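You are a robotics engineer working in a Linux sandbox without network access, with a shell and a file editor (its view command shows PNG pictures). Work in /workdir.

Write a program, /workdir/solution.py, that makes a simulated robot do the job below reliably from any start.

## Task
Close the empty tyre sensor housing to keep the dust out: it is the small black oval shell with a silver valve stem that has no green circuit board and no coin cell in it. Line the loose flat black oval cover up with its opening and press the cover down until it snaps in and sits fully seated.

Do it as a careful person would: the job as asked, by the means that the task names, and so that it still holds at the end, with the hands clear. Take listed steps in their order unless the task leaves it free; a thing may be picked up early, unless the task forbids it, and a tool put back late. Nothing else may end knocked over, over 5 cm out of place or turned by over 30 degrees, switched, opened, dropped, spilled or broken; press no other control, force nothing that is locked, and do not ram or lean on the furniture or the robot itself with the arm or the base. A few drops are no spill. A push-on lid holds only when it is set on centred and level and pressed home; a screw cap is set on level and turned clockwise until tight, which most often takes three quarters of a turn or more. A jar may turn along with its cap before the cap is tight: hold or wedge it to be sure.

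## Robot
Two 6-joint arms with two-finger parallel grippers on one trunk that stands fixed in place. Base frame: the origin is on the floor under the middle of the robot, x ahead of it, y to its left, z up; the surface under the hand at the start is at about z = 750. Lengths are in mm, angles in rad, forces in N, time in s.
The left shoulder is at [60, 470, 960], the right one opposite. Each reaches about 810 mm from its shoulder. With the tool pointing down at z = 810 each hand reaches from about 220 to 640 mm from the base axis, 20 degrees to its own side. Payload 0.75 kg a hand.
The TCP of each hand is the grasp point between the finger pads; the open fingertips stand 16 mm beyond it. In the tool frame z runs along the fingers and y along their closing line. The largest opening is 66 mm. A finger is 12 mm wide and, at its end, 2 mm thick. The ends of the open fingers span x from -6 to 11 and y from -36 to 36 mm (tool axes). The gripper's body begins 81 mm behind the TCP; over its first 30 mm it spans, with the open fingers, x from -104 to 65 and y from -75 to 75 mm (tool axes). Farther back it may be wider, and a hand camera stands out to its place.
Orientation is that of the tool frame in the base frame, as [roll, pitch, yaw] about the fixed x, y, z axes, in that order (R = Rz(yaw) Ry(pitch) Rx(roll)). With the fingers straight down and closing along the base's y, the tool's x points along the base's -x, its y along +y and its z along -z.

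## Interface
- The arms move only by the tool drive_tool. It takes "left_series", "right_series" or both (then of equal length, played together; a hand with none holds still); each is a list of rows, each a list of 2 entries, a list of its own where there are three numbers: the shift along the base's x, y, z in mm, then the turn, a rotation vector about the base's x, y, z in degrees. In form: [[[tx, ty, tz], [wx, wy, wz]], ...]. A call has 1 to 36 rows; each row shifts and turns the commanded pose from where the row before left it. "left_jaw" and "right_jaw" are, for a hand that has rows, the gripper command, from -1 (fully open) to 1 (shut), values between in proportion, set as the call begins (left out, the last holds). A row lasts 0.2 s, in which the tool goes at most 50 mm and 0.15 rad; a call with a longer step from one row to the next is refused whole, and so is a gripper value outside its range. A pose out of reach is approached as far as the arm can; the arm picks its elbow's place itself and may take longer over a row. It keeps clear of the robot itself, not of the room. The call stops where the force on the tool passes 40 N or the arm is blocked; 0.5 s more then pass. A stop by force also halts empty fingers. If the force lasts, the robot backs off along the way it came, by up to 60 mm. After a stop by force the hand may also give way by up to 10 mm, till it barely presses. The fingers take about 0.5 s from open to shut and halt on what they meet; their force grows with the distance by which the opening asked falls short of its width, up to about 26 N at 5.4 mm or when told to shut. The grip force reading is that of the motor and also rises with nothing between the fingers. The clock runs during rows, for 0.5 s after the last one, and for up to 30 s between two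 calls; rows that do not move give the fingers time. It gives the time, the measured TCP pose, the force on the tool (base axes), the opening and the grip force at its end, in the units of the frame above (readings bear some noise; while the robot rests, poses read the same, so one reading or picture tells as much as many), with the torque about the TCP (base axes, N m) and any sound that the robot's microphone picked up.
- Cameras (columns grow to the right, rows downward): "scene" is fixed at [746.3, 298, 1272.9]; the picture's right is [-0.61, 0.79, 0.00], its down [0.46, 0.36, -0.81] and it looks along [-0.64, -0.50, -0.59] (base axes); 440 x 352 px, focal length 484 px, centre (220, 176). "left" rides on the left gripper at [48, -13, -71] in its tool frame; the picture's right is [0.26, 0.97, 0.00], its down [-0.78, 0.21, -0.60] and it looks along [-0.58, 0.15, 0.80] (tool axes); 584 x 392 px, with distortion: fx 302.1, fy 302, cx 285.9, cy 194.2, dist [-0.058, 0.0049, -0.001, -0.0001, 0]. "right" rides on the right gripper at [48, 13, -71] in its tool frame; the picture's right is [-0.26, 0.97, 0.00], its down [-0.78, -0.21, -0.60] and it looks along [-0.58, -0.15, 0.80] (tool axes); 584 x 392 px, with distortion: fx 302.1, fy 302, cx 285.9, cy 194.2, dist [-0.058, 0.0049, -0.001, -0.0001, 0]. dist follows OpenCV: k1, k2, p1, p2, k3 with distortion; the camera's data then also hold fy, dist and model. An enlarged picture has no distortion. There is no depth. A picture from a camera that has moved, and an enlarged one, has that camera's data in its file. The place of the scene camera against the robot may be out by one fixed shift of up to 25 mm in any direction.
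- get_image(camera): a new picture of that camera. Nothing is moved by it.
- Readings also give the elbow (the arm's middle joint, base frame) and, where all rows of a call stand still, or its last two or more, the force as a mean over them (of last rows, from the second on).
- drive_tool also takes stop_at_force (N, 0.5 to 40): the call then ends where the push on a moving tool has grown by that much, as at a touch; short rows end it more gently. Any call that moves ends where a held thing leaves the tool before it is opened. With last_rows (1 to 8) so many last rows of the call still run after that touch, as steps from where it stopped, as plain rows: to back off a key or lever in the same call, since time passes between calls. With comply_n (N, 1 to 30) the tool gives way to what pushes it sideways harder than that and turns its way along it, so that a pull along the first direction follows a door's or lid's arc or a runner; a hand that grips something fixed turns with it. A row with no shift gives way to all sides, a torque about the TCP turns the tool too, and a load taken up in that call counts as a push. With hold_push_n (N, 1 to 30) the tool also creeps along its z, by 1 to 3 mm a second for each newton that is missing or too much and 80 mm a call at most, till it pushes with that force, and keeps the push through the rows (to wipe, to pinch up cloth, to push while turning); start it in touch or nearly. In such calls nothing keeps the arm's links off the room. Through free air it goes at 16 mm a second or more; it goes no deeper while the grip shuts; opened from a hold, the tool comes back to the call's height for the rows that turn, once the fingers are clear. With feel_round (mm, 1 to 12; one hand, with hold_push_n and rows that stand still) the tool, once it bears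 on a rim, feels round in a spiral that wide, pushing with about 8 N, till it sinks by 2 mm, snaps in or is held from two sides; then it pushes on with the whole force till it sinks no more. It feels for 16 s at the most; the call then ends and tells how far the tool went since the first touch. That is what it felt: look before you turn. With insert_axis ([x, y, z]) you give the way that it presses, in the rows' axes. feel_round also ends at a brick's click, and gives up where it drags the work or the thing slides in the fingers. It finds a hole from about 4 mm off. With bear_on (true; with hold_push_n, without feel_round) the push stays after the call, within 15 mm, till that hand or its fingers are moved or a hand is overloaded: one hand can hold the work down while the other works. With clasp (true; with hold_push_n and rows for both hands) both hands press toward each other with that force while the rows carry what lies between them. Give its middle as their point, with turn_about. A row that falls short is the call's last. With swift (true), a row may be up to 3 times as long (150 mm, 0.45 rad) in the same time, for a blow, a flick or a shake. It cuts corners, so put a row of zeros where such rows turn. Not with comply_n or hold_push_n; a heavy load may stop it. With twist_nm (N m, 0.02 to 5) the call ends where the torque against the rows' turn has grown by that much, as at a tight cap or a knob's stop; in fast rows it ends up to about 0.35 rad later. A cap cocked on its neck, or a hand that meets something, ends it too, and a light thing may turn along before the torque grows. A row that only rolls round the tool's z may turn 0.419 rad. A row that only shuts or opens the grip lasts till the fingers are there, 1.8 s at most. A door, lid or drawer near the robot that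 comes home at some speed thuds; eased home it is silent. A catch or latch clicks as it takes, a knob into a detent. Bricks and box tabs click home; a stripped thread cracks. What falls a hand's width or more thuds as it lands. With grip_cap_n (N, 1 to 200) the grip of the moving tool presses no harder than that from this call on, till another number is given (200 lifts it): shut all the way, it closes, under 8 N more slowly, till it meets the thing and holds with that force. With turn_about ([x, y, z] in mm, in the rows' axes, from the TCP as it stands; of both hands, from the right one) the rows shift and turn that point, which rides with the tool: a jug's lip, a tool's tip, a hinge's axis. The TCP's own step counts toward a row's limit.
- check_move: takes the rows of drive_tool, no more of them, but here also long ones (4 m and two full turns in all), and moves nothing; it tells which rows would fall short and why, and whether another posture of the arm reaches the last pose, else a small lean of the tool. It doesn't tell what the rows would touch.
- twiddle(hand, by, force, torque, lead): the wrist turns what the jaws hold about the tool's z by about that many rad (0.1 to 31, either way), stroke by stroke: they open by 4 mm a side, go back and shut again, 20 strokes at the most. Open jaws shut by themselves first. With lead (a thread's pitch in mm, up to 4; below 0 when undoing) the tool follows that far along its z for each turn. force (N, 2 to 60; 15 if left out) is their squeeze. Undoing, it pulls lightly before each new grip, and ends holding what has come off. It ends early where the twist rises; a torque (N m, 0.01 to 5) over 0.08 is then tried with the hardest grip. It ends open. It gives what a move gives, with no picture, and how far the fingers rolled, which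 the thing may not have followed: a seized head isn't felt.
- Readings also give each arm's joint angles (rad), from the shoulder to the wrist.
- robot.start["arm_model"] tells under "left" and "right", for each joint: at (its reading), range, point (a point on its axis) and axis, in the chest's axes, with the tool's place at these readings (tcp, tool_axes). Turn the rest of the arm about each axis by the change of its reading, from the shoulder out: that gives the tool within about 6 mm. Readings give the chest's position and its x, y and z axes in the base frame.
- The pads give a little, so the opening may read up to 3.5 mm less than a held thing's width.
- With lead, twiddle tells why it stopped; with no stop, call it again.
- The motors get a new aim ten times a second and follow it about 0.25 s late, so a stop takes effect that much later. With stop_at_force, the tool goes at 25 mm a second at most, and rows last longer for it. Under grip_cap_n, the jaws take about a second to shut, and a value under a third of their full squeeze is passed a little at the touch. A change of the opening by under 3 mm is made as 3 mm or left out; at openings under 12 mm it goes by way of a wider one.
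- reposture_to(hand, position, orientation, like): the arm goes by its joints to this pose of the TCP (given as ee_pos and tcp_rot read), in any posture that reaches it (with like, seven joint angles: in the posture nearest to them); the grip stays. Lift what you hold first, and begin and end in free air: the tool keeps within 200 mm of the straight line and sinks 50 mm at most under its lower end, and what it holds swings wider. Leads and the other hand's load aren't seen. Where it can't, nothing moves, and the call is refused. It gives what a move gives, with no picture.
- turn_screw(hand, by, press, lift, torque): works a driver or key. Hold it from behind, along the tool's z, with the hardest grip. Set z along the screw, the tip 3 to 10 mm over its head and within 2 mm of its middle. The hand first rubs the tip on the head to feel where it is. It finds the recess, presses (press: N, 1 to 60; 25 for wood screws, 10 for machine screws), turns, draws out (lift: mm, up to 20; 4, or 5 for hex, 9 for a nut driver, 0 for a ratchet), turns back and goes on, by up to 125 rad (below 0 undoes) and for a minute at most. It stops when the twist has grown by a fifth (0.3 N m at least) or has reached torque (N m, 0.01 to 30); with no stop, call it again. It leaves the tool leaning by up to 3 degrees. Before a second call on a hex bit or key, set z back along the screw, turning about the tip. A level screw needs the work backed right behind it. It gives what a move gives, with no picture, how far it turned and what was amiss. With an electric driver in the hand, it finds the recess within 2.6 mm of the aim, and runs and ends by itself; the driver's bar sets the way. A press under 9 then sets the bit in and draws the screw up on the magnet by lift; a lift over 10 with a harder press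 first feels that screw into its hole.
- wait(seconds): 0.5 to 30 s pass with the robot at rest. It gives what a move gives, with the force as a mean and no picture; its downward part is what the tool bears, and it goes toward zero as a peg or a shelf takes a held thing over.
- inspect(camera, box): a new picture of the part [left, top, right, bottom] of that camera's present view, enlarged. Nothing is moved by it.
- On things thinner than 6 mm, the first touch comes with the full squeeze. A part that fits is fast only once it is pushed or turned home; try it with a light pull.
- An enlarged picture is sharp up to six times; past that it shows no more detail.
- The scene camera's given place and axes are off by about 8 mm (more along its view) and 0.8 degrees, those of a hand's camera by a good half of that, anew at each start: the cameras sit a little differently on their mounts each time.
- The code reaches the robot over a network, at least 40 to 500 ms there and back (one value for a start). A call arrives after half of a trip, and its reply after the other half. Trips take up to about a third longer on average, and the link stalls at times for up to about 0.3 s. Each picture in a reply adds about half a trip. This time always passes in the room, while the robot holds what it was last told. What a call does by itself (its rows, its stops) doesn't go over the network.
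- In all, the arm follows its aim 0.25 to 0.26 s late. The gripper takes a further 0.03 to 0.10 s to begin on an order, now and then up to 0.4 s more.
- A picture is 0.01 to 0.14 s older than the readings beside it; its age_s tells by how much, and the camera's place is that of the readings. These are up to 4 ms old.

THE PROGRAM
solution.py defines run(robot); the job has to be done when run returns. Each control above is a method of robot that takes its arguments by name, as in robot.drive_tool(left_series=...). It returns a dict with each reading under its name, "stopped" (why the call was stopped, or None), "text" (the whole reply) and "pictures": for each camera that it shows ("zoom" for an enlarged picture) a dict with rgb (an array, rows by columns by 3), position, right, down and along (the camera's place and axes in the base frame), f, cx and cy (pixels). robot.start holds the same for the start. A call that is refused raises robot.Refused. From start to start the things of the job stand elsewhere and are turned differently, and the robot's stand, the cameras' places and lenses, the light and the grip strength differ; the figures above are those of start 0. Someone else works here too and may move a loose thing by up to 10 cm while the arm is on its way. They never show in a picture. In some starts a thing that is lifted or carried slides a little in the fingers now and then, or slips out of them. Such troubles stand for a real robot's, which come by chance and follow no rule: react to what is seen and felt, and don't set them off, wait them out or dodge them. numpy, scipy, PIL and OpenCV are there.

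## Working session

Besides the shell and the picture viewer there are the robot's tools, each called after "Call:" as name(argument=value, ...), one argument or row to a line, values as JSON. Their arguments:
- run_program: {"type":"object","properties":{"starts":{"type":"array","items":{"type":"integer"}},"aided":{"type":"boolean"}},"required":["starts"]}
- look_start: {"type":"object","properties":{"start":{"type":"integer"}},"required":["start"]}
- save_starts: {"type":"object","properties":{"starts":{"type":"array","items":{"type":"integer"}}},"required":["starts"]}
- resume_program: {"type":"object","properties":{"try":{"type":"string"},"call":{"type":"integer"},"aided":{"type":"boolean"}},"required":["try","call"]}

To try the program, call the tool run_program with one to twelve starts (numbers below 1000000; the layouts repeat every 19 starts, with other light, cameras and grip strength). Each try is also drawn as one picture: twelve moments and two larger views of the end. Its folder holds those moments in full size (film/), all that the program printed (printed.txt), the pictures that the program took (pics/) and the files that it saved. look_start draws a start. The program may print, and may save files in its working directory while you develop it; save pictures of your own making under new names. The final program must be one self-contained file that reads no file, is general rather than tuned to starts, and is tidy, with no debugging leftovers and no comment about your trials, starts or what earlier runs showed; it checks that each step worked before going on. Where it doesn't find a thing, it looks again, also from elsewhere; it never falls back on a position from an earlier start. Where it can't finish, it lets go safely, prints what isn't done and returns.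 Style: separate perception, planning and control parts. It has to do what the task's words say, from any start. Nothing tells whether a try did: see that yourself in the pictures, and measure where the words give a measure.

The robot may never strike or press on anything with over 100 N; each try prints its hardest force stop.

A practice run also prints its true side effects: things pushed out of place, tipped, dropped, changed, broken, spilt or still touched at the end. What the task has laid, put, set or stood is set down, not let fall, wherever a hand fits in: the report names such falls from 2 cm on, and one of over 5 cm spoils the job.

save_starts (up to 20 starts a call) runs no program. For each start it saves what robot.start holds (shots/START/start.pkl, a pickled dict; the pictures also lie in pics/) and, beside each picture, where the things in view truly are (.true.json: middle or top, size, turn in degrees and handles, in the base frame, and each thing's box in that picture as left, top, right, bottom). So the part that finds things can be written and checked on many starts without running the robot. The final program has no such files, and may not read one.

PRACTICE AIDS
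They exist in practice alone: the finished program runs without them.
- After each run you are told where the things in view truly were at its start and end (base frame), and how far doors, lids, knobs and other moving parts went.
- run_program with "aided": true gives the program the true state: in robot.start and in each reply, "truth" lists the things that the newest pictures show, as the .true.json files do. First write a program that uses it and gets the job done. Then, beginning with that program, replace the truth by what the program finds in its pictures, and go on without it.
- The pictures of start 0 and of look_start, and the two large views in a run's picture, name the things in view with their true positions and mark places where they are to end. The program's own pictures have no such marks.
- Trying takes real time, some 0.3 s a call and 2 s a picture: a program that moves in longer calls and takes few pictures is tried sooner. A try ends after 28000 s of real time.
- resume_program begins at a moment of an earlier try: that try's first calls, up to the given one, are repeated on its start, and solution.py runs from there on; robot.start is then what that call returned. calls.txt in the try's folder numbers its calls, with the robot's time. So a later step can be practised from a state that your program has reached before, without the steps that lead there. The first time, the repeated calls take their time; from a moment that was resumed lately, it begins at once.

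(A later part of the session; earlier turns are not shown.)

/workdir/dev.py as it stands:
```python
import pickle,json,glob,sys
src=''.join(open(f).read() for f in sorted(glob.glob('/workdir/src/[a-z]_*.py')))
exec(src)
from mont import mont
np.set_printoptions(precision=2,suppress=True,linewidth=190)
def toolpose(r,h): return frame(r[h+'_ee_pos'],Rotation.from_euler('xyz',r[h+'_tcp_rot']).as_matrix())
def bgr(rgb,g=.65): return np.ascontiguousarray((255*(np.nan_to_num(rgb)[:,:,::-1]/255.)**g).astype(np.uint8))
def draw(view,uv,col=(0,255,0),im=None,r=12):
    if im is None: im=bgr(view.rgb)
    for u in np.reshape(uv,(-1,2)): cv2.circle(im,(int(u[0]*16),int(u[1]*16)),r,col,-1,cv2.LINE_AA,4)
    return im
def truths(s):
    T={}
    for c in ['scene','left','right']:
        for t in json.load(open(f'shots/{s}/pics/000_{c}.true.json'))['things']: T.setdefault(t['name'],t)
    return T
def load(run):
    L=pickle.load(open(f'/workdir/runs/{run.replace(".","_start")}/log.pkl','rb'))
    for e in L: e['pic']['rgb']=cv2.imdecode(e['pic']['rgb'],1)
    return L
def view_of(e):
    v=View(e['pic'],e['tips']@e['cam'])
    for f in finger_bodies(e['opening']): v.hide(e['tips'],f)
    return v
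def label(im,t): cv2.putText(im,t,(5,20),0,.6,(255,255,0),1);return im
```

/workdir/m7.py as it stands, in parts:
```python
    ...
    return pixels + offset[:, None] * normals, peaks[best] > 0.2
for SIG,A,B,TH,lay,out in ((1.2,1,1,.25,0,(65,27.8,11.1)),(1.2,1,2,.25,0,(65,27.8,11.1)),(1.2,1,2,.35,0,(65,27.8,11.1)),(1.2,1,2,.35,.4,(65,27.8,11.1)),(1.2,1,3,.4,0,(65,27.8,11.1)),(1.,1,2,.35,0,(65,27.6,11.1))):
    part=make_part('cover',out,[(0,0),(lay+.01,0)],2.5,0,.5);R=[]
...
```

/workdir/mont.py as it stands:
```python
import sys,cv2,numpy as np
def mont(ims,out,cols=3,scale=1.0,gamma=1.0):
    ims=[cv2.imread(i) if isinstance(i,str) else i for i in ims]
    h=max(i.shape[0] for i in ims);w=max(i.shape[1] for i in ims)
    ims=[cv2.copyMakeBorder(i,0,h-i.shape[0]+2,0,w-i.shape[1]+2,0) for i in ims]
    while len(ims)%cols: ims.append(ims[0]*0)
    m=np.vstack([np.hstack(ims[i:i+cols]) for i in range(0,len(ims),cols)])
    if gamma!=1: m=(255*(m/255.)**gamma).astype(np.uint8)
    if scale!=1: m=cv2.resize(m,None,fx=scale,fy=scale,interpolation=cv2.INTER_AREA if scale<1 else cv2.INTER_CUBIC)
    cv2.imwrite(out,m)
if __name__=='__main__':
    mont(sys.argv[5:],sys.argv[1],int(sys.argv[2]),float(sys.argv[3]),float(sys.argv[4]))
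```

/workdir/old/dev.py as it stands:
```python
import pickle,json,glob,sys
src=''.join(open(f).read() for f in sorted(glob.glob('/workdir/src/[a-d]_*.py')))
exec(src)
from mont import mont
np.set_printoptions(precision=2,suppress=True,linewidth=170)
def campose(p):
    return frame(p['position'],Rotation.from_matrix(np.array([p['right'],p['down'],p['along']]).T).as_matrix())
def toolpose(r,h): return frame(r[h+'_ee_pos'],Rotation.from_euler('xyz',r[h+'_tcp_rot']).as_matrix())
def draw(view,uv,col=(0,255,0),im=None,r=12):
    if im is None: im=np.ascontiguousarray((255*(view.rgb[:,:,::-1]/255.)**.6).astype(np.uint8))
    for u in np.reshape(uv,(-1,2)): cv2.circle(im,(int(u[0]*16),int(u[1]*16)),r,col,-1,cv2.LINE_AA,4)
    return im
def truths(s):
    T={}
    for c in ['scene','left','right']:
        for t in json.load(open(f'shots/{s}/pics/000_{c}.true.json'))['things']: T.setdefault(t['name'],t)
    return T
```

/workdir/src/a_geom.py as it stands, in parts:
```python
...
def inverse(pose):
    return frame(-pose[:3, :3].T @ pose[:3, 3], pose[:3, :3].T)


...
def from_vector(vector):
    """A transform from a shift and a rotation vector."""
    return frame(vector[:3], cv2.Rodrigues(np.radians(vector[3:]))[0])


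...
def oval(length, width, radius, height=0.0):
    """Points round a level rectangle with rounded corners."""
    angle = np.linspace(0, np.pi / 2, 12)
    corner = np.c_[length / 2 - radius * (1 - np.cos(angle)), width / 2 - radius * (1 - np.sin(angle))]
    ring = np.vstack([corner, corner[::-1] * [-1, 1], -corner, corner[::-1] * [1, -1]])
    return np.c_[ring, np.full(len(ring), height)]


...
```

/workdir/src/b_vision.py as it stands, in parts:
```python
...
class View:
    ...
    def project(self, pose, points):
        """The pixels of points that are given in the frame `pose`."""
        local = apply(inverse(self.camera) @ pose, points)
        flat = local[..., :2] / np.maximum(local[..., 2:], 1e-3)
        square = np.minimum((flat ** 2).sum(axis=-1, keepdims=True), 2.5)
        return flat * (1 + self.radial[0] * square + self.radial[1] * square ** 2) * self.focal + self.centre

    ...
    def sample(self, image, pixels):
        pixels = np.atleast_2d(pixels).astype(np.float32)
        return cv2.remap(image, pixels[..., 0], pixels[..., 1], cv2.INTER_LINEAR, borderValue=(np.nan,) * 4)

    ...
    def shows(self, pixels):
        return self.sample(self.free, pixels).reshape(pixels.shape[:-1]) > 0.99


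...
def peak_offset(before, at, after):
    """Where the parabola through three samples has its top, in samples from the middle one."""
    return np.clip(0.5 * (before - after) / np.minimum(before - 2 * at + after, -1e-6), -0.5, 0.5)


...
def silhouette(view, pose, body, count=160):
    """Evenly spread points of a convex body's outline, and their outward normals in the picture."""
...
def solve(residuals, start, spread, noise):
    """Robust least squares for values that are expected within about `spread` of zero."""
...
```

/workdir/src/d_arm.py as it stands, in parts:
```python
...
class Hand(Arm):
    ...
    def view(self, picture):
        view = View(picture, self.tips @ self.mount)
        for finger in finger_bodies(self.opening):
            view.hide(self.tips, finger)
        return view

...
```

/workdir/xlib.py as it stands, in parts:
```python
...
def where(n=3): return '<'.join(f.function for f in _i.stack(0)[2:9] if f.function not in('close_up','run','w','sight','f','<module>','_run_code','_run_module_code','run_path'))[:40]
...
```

View /workdir/v/a.png

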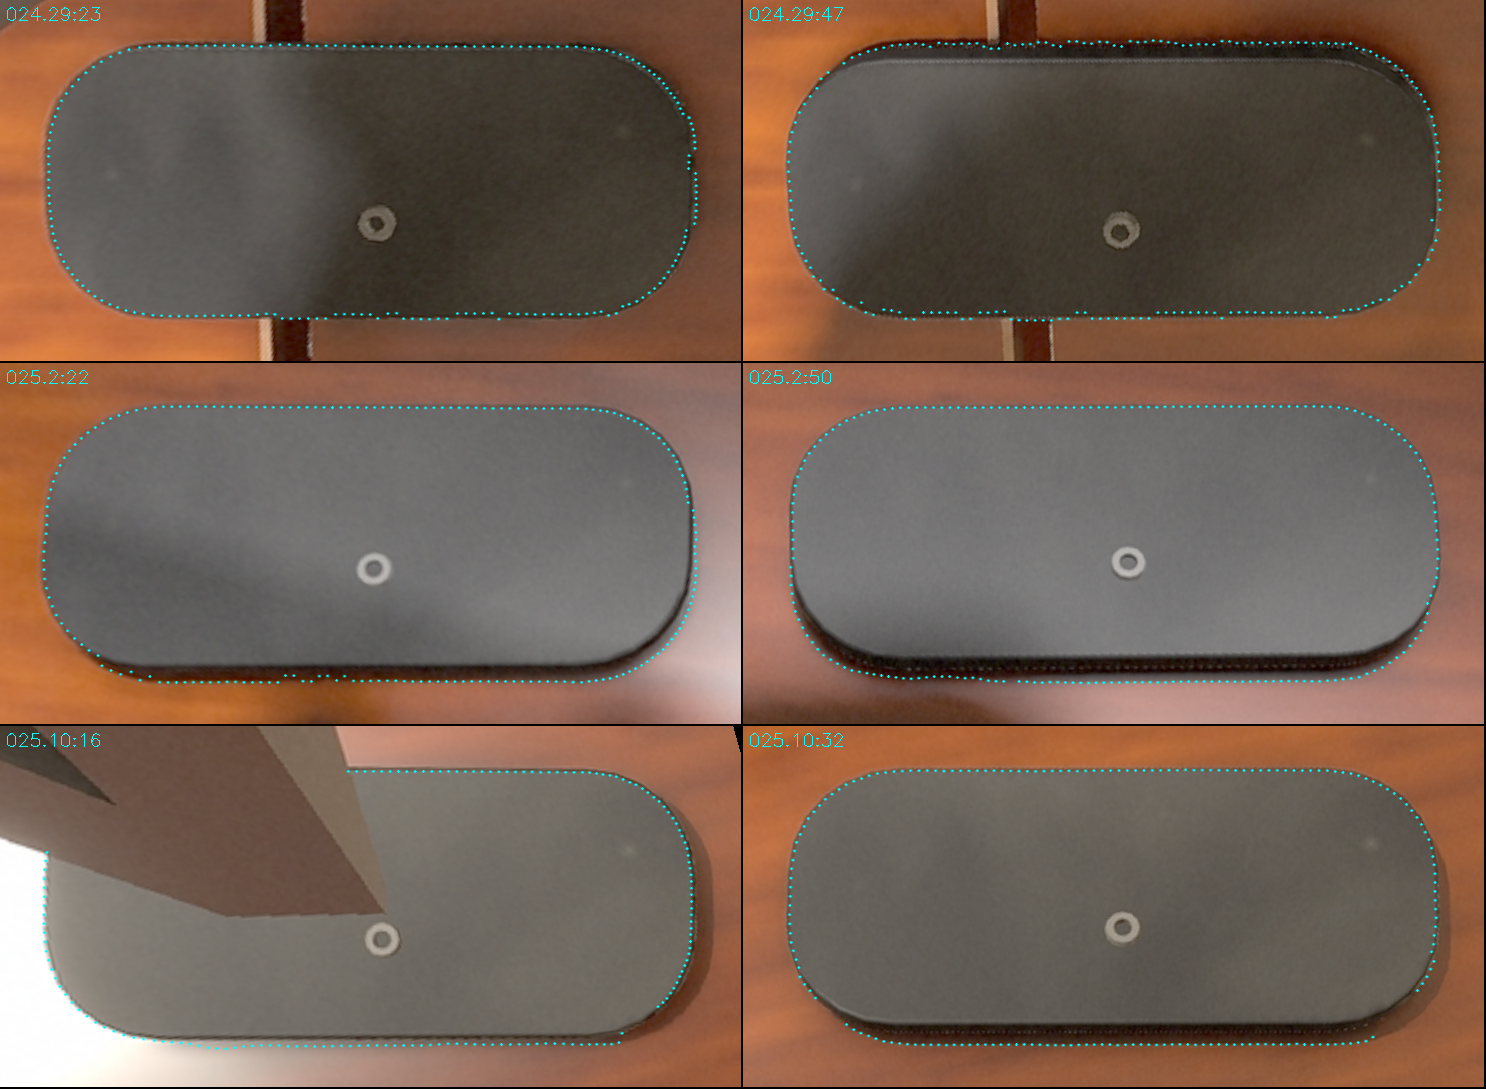

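```bash
cd /workdir && sed -i 's/^for SIG,A,B,TH,lay,out in/import dev;dev.find_edges=find_edges\nfor SIG,A,B,TH,lay,out in/' m7.py && python3 m7.py
```

```text
1.2 1 1 0.25 0 [-8.71 -0.35  0.27  0.94] [1.3  1.03 1.36 0.07] [12.37  2.69  3.08  1.  ]
1.2 1 2 0.25 0 [-9.53 -0.05  0.59  0.92] [1.32 1.05 1.36 0.08] [13.61  2.44  3.06  1.  ]
1.2 1 2 0.35 0 [-9.41 -0.28  0.22  0.92] [1.42 1.53 1.51 0.08] [13.61  4.3   4.71  1.  ]
1.2 1 2 0.35 0.4 [-9.5  -0.21  0.37  0.92] [1.42 1.48 1.49 0.08] [13.75  4.35  3.74  1.  ]
1.2 1 3 0.4 0 [-9.91 -0.25  0.41  0.93] [1.45 1.53 1.34 0.06] [13.95  4.77  3.48  1.  ]
1.0 1 2 0.35 0 [-9.16 -0.32  0.26  0.92] [1.24 1.31 1.7  0.08] [12.01  3.74  6.12  1.  ]
024.29:21 [-10.49  -0.67   1.71   0.94] [107.  55. 198.]
024.29:23 [-9.71 -0.29  1.45  0.84] [ 89.  52. 150.]
024.29:27 [-8.34 -0.87  0.98  0.91] [ 96.  58. 115.]
024.29:31 [-9.24 -0.54  1.29  0.83] [ 81.  53. 131.]
024.29:45 [-10.26  -0.22   0.6    0.84] [ 63. 180. 202.]
024.29:47 [-8.04  0.   -0.07  0.82] [ 61. 152. 154.]
025.2:20 [-11.24   1.28  -1.96   1.  ] [ 84. -36. 187.]
025.2:22 [-9.56  0.43 -0.71  1.  ] [ 67. -50. 147.]
025.2:24 [-9.55  0.79 -0.91  0.87] [ 65. -51. 133.]
025.2:26 [-5.65 -3.   -1.22  0.83] [ 58. -65. 108.]
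025.2:28 [-7.16 -1.98 -1.01  0.85] [ 64. -54. 125.]
025.2:30 [-9.25  0.62 -0.27  1.  ] [ 50. -62. 128.]
025.2:32 [-12.01  -1.47   0.18   1.  ] [-95. -13. 194.]
025.2:34 [-10.25  -0.9    0.18   1.  ] [-81. -18. 151.]
025.2:36 [-8.86 -0.15  1.01  0.93] [-67. -20. 125.]
025.2:42 [-7.9  -0.3   0.17  0.89] [-55. -20. 112.]
025.2:44 [-9.22 -0.63  1.28  0.91] [ 19.  40. 204.]
025.2:46 [-8.5  -0.47  0.63  1.  ] [ 16.  13. 150.]
025.2:50 [-9.13 -0.35  0.    1.  ] [ -10. -107.  160.]
025.10:14 [-11.27   1.24   2.13   0.97] [ 92. -22. 189.]
025.10:16 [-8.51 -0.55  2.13  0.99] [ 58. -26. 135.]
025.10:18 [-8.61  0.12  1.27  0.96] [ 60. -25. 112.]
025.10:22 [-8.98  0.46  0.75  0.96] [ 62. -16. 110.]
025.10:26 [-9.21 -0.63  0.78  1.  ] [-18.  34. 191.]
025.10:28 [-8.75 -0.46  0.99  1.  ] [-20.  24. 139.]
025.10:30 [-9.86 -0.42 -0.47  1.  ] [  22. -103.  210.]
025.10:32 [-8.9  -0.33 -0.28  1.  ] [  7. -87. 152.]
025.10:34 [-7.38 -0.08  1.08  0.82] [-74. -36. 183.]
025.10:36 [-7.35  0.68 -1.42  0.88] [-58. -21. 133.]
025.10:38 [-9.84 -3.14 -2.11  0.85] [-57. -23. 110.]
025.10:42 [-10.39  -3.74  -5.     0.8 ] [-59. -35. 107.]
025.10:46 [-9.98  1.86  0.79  0.74] [  4.  46. 190.]
025.10:48 [-8.56  3.34  6.12  0.8 ] [  7.  24. 138.]
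025.10:50 [-9.73 -0.74 -0.38  1.  ] [  37. -101.  202.]
025.10:52 [-8.8   0.01 -0.56  0.99] [ -5. -82. 142.]
```

```bash
cd /workdir && cat > m8.py <<'EOF'
from dev import *
import itertools
P=pickle.load(open('/tmp/P.pkl','rb'))
def find_edges(view, pixels, normals, reach):
    steps = np.arange(-np.ceil(reach) - 4.5, np.ceil(reach) + 4.6, 0.5)
    tangents = np.c_[-normals[:, 1], normals[:, 0]]
    lines = pixels[:, None] + steps[None, :, None] * normals[:, None]
    values = np.mean([view.sample(view.image, lines + k * tangents[:, None]) for k in range(-3, 4)], axis=0)
    red,blue = np.lib.stride_tricks.sliding_window_view(values.transpose(2,0,1), 17, axis=2)
    kernel = np.arange(-8, 9) * 0.5
    kernel = kernel * np.exp(-0.5 * (kernel / SIG) ** 2);kernel/=kernel[9:].sum()
    rise=np.nan_to_num(np.maximum(red@kernel,0)+np.maximum(-blue@kernel,0)*B)
    before, at, after = rise[:, :-2], rise[:, 1:-1], rise[:, 2:]
    peaks = np.where((at >= before) & (at >= after), at / (at + np.nan_to_num(3 * red[:,1:-1,0]+.2*blue[:,1:-1,0]) + 4), 0)
    earlier=np.maximum.accumulate(np.pad(peaks,((0,0),(1,0)))[:,:-1],axis=1)
    score=peaks*np.where(earlier>TH,.3,1)
    best = np.arange(len(pixels)), np.argmax(score * np.exp(-0.5 * (steps[9:-9] / reach) ** 2), axis=1)
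    offset = steps[9:-9][best[1]] + 0.5 * peak_offset(before[best], at[best], after[best])
    return pixels + offset[:, None] * normals, peaks[best] > 0.2
def fit(view,rim,normals3,guess,spread,reaches):
    values,scale=np.zeros(7),view.scale(guess)
    for reach in reaches:
        reach=max(reach*scale,2);pose=guess@from_vector(values[:6])
        pts,n=silhouette(view,pose,rim);px=view.project(pose,pts);us=view.shows(px+4*n)
        ed,f=find_edges(view,px,n,reach);f&=us;pts,n,ed=pts[f],n[f],ed[f]
        res=lambda v:((view.project(guess@from_vector(v[:6]),pts)-ed)*n).sum(1)+v[6]
        values=solve(res,values,spread,max(reach/5,.6))
    return guess@from_vector(values[:6]),np.sum(abs(res(values))<max(1.2,.3*scale))/us.sum(),values[6]
for SIG,B,TH,bl,sw,out in [(s,b,t,bl,sw,(65,27.8,11.1)) for s,bl in((1.2,.01),(1.2,.8),(1.6,.8)) for b in(.6,1) for t in(.25,.35) for sw in(.001,.5)]:
    rim=oval(*out);R=[]
    for d in P:
        d['v'].image=np.dstack([d['v'].red,cv2.GaussianBlur(d['v'].rgb[...,2],(0,0),bl)])
        C,s,w=fit(d['v'],rim,0,d['C'],np.array([3,3,8,5,5,3,sw]),(2,1.5,1,.7,.5));T=inverse(d['H'])@C;R.append(np.r_[T[2,3],np.degrees(T[:2,2]),s,w])
    R=np.array(R);print(SIG,bl,B,TH,sw,R.mean(0),R.std(0),np.abs(R).max(0)[1:3])
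EOF
python3 m8.py
```

```text
1.2 0.01 0.6 0.25 0.001 [-8.31 -0.21  0.21  0.95 -0.  ] [1.1  0.94 1.44 0.05 0.  ] [2.6  3.32]
1.2 0.01 0.6 0.25 0.5 [-8.04 -0.16 -0.08  0.95 -0.14] [0.84 0.87 1.25 0.05 0.49] [2.53 3.04]
1.2 0.01 0.6 0.35 0.001 [-8.42 -0.21  0.12  0.95 -0.  ] [1.27 0.99 1.6  0.05 0.  ] [2.83 4.48]
1.2 0.01 0.6 0.35 0.5 [-8.23 -0.16 -0.14  0.95 -0.1 ] [1.1  0.92 1.46 0.05 0.48] [2.81 4.13]
1.2 0.01 1 0.25 0.001 [-8.69 -0.33  0.28  0.94 -0.  ] [1.29 1.05 1.4  0.07 0.  ] [2.51 3.  ]
1.2 0.01 1 0.25 0.5 [-8.54 -0.3   0.07  0.94 -0.14] [1.5  0.98 1.19 0.06 0.52] [2.81 3.74]
1.2 0.01 1 0.35 0.001 [-8.69 -0.22  0.19  0.95 -0.  ] [1.29 1.05 1.47 0.06 0.  ] [2.51 3.28]
1.2 0.01 1 0.35 0.5 [-8.48 -0.26 -0.04  0.95 -0.17] [1.55 1.06 1.28 0.06 0.53] [2.85 3.9 ]
1.2 0.8 0.6 0.25 0.001 [-8.05 -0.08 -0.08  0.95  0.  ] [1.27 1.2  1.61 0.06 0.  ] [3.54 3.28]
1.2 0.8 0.6 0.25 0.5 [-7.9  -0.05 -0.34  0.95 -0.05] [1.58 1.27 1.52 0.06 0.43] [4.25 3.21]
1.2 0.8 0.6 0.35 0.001 [-8.01 -0.15 -0.15  0.94  0.  ] [1.27 1.18 1.7  0.07 0.  ] [3.54 3.76]
1.2 0.8 0.6 0.35 0.5 [-7.89 -0.07 -0.36  0.95 -0.04] [1.62 1.26 1.61 0.06 0.44] [4.25 4.18]
1.2 0.8 1 0.25 0.001 [-8.43 -0.23  0.14  0.95 -0.  ] [1.36 1.07 1.43 0.06 0.  ] [3.28 3.32]
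1.2 0.8 1 0.25 0.5 [-8.19 -0.21 -0.17  0.95 -0.14] [1.15 0.94 1.34 0.06 0.49] [2.79 3.53]
1.2 0.8 1 0.35 0.001 [-8.5  -0.16  0.03  0.95 -0.  ] [1.37 1.14 1.65 0.06 0.  ] [3.03 4.53]
1.2 0.8 1 0.35 0.5 [-8.35 -0.1  -0.23  0.95 -0.1 ] [1.32 1.13 1.53 0.06 0.45] [3.1  4.55]
1.6 0.8 0.6 0.25 0.001 [-7.7  -0.34 -0.18  0.95  0.  ] [1.4  1.33 1.9  0.06 0.  ] [3.63 5.38]
1.6 0.8 0.6 0.25 0.5 [-7.72 -0.29 -0.38  0.95  0.03] [1.54 1.34 1.6  0.07 0.45] [4.32 3.02]
1.6 0.8 0.6 0.35 0.001 [-7.67 -0.34 -0.17  0.95  0.  ] [1.4  1.34 1.9  0.07 0.  ] [3.63 5.38]
1.6 0.8 0.6 0.35 0.5 [-7.7  -0.27 -0.36  0.95  0.03] [1.56 1.36 1.59 0.07 0.46] [4.32 3.01]
1.6 0.8 1 0.25 0.001 [-8.25 -0.24  0.05  0.94 -0.  ] [1.3  1.17 1.59 0.07 0.  ] [3.57 3.8 ]
1.6 0.8 1 0.25 0.5 [-8.14 -0.16 -0.27  0.94 -0.07] [1.17 1.11 1.5  0.07 0.47] [3.26 3.49]
1.6 0.8 1 0.35 0.001 [-8.26 -0.17 -0.1   0.94 -0.  ] [1.33 1.23 1.69 0.07 0.  ] [3.58 3.8 ]
1.6 0.8 1 0.35 0.5 [-8.1  -0.07 -0.32  0.94 -0.07] [1.3  1.23 1.54 0.06 0.48] [3.57 3.57]
```

```bash
cd /workdir && python3 - <<'EOF'
from dev import *
for s in range(19):
    T=truths(s);h=T.get('empty sensor housing');c=T.get('sensor cover');b=T.get('spares box')
    d=lambda p,y:round(np.hypot(p[0]-60,p[1]-y))
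    print(s,h and (h['centre'][:2],h['yaw'],d(h['centre'],470),d(h['centre'],-470)),c and (c['centre'][:2],c['yaw'],d(c['centre'],470),d(c['centre'],-470)),b and (b['centre'],b['size'],b['yaw']))
EOF
grep -il snap runs/*/printed.txt runs/*/dbg.txt 2>/dev/null; for r in 017 018 019 020; do echo == $r; grep -iE 'snap|press|truth' runs/${r}_start10/printed.txt runs/${r}_start10/dbg.txt 2>/dev/null | tail -14 | cut -c1-200; done
```

```text
0 ([390.0, -135.0], 67.0, 689, 470) ([450.0, 100.0], -90.0, 538, 691) ([672.0, 185.0, 825.0], [170.0, 200.0, 150.0], -21.0)
1 ([283.0, -98.0], 52.0, 610, 434) ([400.0, 150.0], -90.0, 467, 707) ([622.0, 234.0, 825.0], [170.0, 200.0, 150.0], -21.0)
2 ([418.0, -16.0], -87.0, 604, 578) ([400.0, 100.0], -90.0, 502, 664) ([622.0, 184.0, 825.0], [170.0, 200.0, 150.0], -21.0)
3 ([376.0, -116.0], 152.0, 666, 475) ([400.0, 100.0], -90.0, 502, 664) ([622.0, 184.0, 825.0], [170.0, 200.0, 150.0], -21.0)
4 ([381.0, -95.0], -102.0, 650, 494) ([400.0, 100.0], -90.0, 502, 664) ([622.0, 184.0, 825.0], [170.0, 200.0, 150.0], -21.0)
5 ([326.0, 21.0], 22.0, 522, 558) ([450.0, 100.0], -90.0, 538, 691) ([672.0, 184.0, 825.0], [170.0, 200.0, 150.0], -21.0)
6 ([364.0, -33.0], 93.0, 588, 532) ([400.0, 150.0], -90.0, 467, 707) ([622.0, 234.0, 825.0], [170.0, 200.0, 150.0], -21.0)
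7 ([482.0, -4.0], 31.0, 635, 629) ([450.0, 100.0], -90.0, 538, 691) ([672.0, 184.0, 825.0], [170.0, 200.0, 150.0], -21.0)
8 ([342.0, -159.0], 59.0, 689, 420) ([400.0, 50.0], -90.0, 540, 621) ([622.0, 134.0, 825.0], [170.0, 200.0, 150.0], -21.0)
9 ([376.0, -121.0], -171.0, 670, 471) ([400.0, 150.0], -90.0, 467, 707) ([622.0, 234.0, 825.0], [170.0, 200.0, 150.0], -21.0)
10 ([334.0, 29.0], -104.0, 519, 569) ([400.0, 100.0], -90.0, 502, 664) ([622.0, 184.0, 825.0], [170.0, 200.0, 150.0], -21.0)
11 ([523.0, -104.0], 123.0, 737, 590) ([400.0, 100.0], -90.0, 502, 664) ([622.0, 184.0, 825.0], [170.0, 200.0, 150.0], -21.0)
12 ([462.0, 0.0], -20.0, 618, 618) ([450.0, 100.0], -90.0, 538, 691) ([672.0, 184.0, 825.0], [170.0, 200.0, 150.0], -21.0)
13 ([458.0, 34.0], 42.0, 590, 642) ([400.0, 150.0], -90.0, 467, 707) ([622.0, 234.0, 825.0], [170.0, 200.0, 150.0], -21.0)
14 ([423.0, -122.0], -167.0, 694, 503) ([400.0, 100.0], -90.0, 502, 664) ([622.0, 185.0, 825.0], [170.0, 200.0, 150.0], -21.0)
15 ([512.0, -93.0], -15.0, 722, 589) ([400.0, 100.0], -90.0, 502, 664) ([622.0, 184.0, 825.0], [170.0, 200.0, 150.0], -21.0)
16 ([370.0, -152.0], -121.0, 695, 444) ([400.0, 50.0], -90.0, 540, 621) ([622.0, 135.0, 825.0], [170.0, 200.0, 150.0], -21.0)
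17 ([452.0, -104.0], 148.0, 695, 536) ([450.0, 100.0], -90.0, 538, 691) ([672.0, 184.0, 825.0], [170.0, 200.0, 150.0], -21.0)
18 ([397.0, -160.0], -141.0, 714, 458) ([400.0, 100.0], -90.0, 502, 664) ([622.0, 184.0, 825.0], [170.0, 200.0, 150.0], -21.0)
runs/014_start10/printed.txt
runs/015_start10/printed.txt
runs/016_start10/printed.txt
runs/018_start10/printed.txt
== 017
== 018
runs/018_start10/printed.txt:10 [-7.66 -5.32 -0.81 -1.74  2.26 -0.11] [8.26, -11.18, 15.39] (['heard: snap'], None)
== 019
runs/019_start10/printed.txt:['right_elbow', "right joints allow a turn about the tool's z of", 'chest position', 'chest axes', 'truth', 'pictures'] [ -2.45 -29.19   2.24   2.89  -4.79  -3.45] [   0. 
runs/019_start10/printed.txt:["right joints allow a turn about the tool's z of", 'chest position', 'chest axes', 'stops so far', 'truth', 'pictures'] [ -2.87 -22.83  -1.27   1.32  -6.98  -3.91] [   0.
== 020
```

```bash
cd /workdir && for r in 014 015 016 017 018; do echo == $r; tail -22 runs/${r}_start10/printed.txt | cut -c1-170; done
```

```text
== 014
2 [-0.46  0.32  0.    0.15 -0.   -0.  ] [-0.83, 0.65, 7.18] ([], None) {'name': 'sensor cover', 'centre': [315.0, 33.0, 762.0], 'size': [65.0, 28.0, 3.0], 'yaw': -104.0, 
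6 [-0.75 -0.14 -0.11  0.03  0.11 -0.  ] [-1.95, 3.03, 11.04] ([], None) {'name': 'sensor cover', 'centre': [315.0, 33.0, 762.0], 'size': [65.0, 28.0, 3.0], 'yaw': -104.0,
12 [-2.56 -1.32 -0.65 -0.32  0.52 -0.  ] [-3.21, 4.76, 15.28] ([], None) {'name': 'sensor cover', 'centre': [316.0, 31.0, 762.0], 'size': [65.0, 28.0, 3.0], 'yaw': -104.0
20 [-5.23 -3.72 -1.61 -0.78  1.2   0.  ] [-5.02, 8.17, 22.49] (['heard: snap'], None) {'name': 'sensor cover', 'centre': [318.0, 28.0, 761.0], 'size': [65.0, 28.0, 3.0], 
30 [-9.04 -7.67 -0.69 -1.7   2.18  0.03] [-7.62, 12.29, 28.48] (['stops so far: 1, the hardest at 40 N', 'stopped in row 6 (left hand): the force on the tool passed its l
{'name': 'sensor cover', 'centre': [316.0, 32.0, 761.0], 'size': [65.0, 28.0, 3.0], 'yaw': -97.0, 'tilt': 0, 'foot_top_z': [759.0, 763.0]}
== 015
True [-0.04  0.11  0.18 -0.12  0.    0.06]
4 [-0.69 -0.24  0.32 -0.    0.    0.06] [-8.97, 15.62, 7.99] ([], None)
10 [-4.14 -3.29 -0.3  -0.7   0.92  0.05] [2.07, -3.68, 15.13] ([], None)
14 [-4.28 -3.32 -1.41 -0.93  1.09  0.05] [5.77, -10.14, 18.53] (['heard: snap'], None)
{'name': 'sensor cover', 'centre': [313.0, 32.0, 761.0], 'size': [65.0, 28.0, 3.0], 'yaw': -103.0, 'tilt': 0, 'foot_top_z': [759.0, 762.0]}
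== 016
True [ 0.19 -0.    0.45 -0.01  0.06  0.17]
4 [-0.95 -0.44 -0.16 -0.3   0.4   0.23] [-1.37, 2.98, 8.64] ([], None)
10 [-1.97 -1.34 -0.24 -0.64  0.8   0.22] [6.67, -11.24, 16.05] ([], None)
14 [-2.25 -1.61 -0.28 -0.82  1.15  0.22] [6.5, -10.18, 18.6] ([], None)
18 [-2.55 -1.94 -0.43 -1.23  1.6   0.23] [6.83, -10.45, 21.34] ([], None)
22 [-3.02 -2.45 -0.68 -1.51  2.    0.23] [6.73, -10.51, 25.99] ([], None)
26 [-3.48 -2.86 -1.02 -1.8   2.35  0.24] [6.08, -10.01, 31.32] (['heard: snap'], None)
None
== 017
housing 0.51 0.39 [ -9.39   2.98 -19.88   1.94   0.06   4.82] [303.51  33.85 765.45   0.16   0.03  88.46]
housing 0.54 0.29 [-19.05  -2.25  -8.7   -0.2    0.62   0.49] [304.72  34.59 765.51  -0.47   0.08  88.72]
True [20.11  0.13 -1.91  0.16 -0.07  0.02]
27.1 ([], None) [20.97 -0.34 -1.7  -0.18 -0.25  0.02]
27.1 ([], None)
{'name': 'sensor cover', 'centre': [306.0, 38.0, 773.0], 'size': [65.0, 28.0, 3.0], 'yaw': -99.0, 'tilt': 1, 'foot_top_z': [771.0, 775.0]} {'name': 'empty sensor housing'
== 018
housing 0.46 0.59 [-17.96  -2.05 -39.23  -0.19   0.41  -0.02] [313.29  28.81 763.58  -0.58   0.21  83.22]
housing 0.51 0.55 [-18.19   0.53 -20.71   0.1    0.82   0.18] [313.27  29.24 763.09  -1.26   0.79  83.28]
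housing 0.52 0.55 [-18.26  -0.05 -12.57  -0.06   0.34  -0.08] [313.33  29.62 763.    -1.6    0.81  83.28]
cover 0.62 0.79 [-20.4   -2.33 -95.72   2.02  -3.96   6.26] [397.06  90.56 752.85  -2.    -4.04 -83.62]
cover 0.58 0.62 [-22.48   1.36 -41.91   2.01  -0.19   0.38] [395.76  96.84 755.81   1.55  -1.62 -83.06]
cover 0.61 0.64 [-19.51   1.39 -17.31  -1.03   0.61   0.08] [395.61  96.79 755.49  -0.49   0.5  -82.87]
True
cover 0.56 0.64 [-19.61   0.87  -4.3   -0.39   0.57  -0.35] [396.19  96.43 755.46   0.     0.52 -82.9 ]
[19.36 -0.75 -1.84  0.13 -0.33 -0.1 ]
27.1 [19.87 -0.66 -1.93  0.11 -0.34  0.41]
held 0.6568627450980392 [-21.03  -0.45   3.03   0.2    0.17   0.4 ] [ 0.    0.    0.    4.77 -0.06 -0.24]
True
True
[ 0.2   0.14  4.72  0.12 -0.22  0.05]
[ 0.01  0.02  4.82  0.12 -0.22  0.05]
[-0.05 -0.31  5.12  0.07 -0.22  0.05]
4 [-6.   -4.11  0.45 -1.28  1.63 -0.09] [5.82, -9.53, 0.56] ([], None)
10 [-7.66 -5.32 -0.81 -1.74  2.26 -0.11] [8.26, -11.18, 15.39] (['heard: snap'], None)
{'name': 'sensor cover', 'centre': [313.0, 37.0, 761.0], 'size': [65.0, 28.0, 3.0], 'yaw': 77.0, 'tilt': 0, 'foot_top_z': [759.0, 763.0]}
```

```bash
cd /workdir && ls runs/025_start2/film runs/025_start10/film | head -20; python3 - <<'EOF'
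import cv2,glob
from mont import mont
f=sorted(glob.glob('runs/025_start2/film/*.png'))
mont([cv2.imread(f[i]) for i in (3,4,7,9)],'v/a.png',2,1)
EOF
```

```text
runs/025_start10/film:
00_0s.png
01_15s.png
02_26s.png
03_32s.png
04_44s.png
05_55s.png
06_66s.png
07_83s.png
08_99s.png
09_105s.png
10_123s.png
11_133s.png

runs/025_start2/film:
00_0s.png
01_15s.png
02_28s.png
03_40s.png
04_52s.png
```

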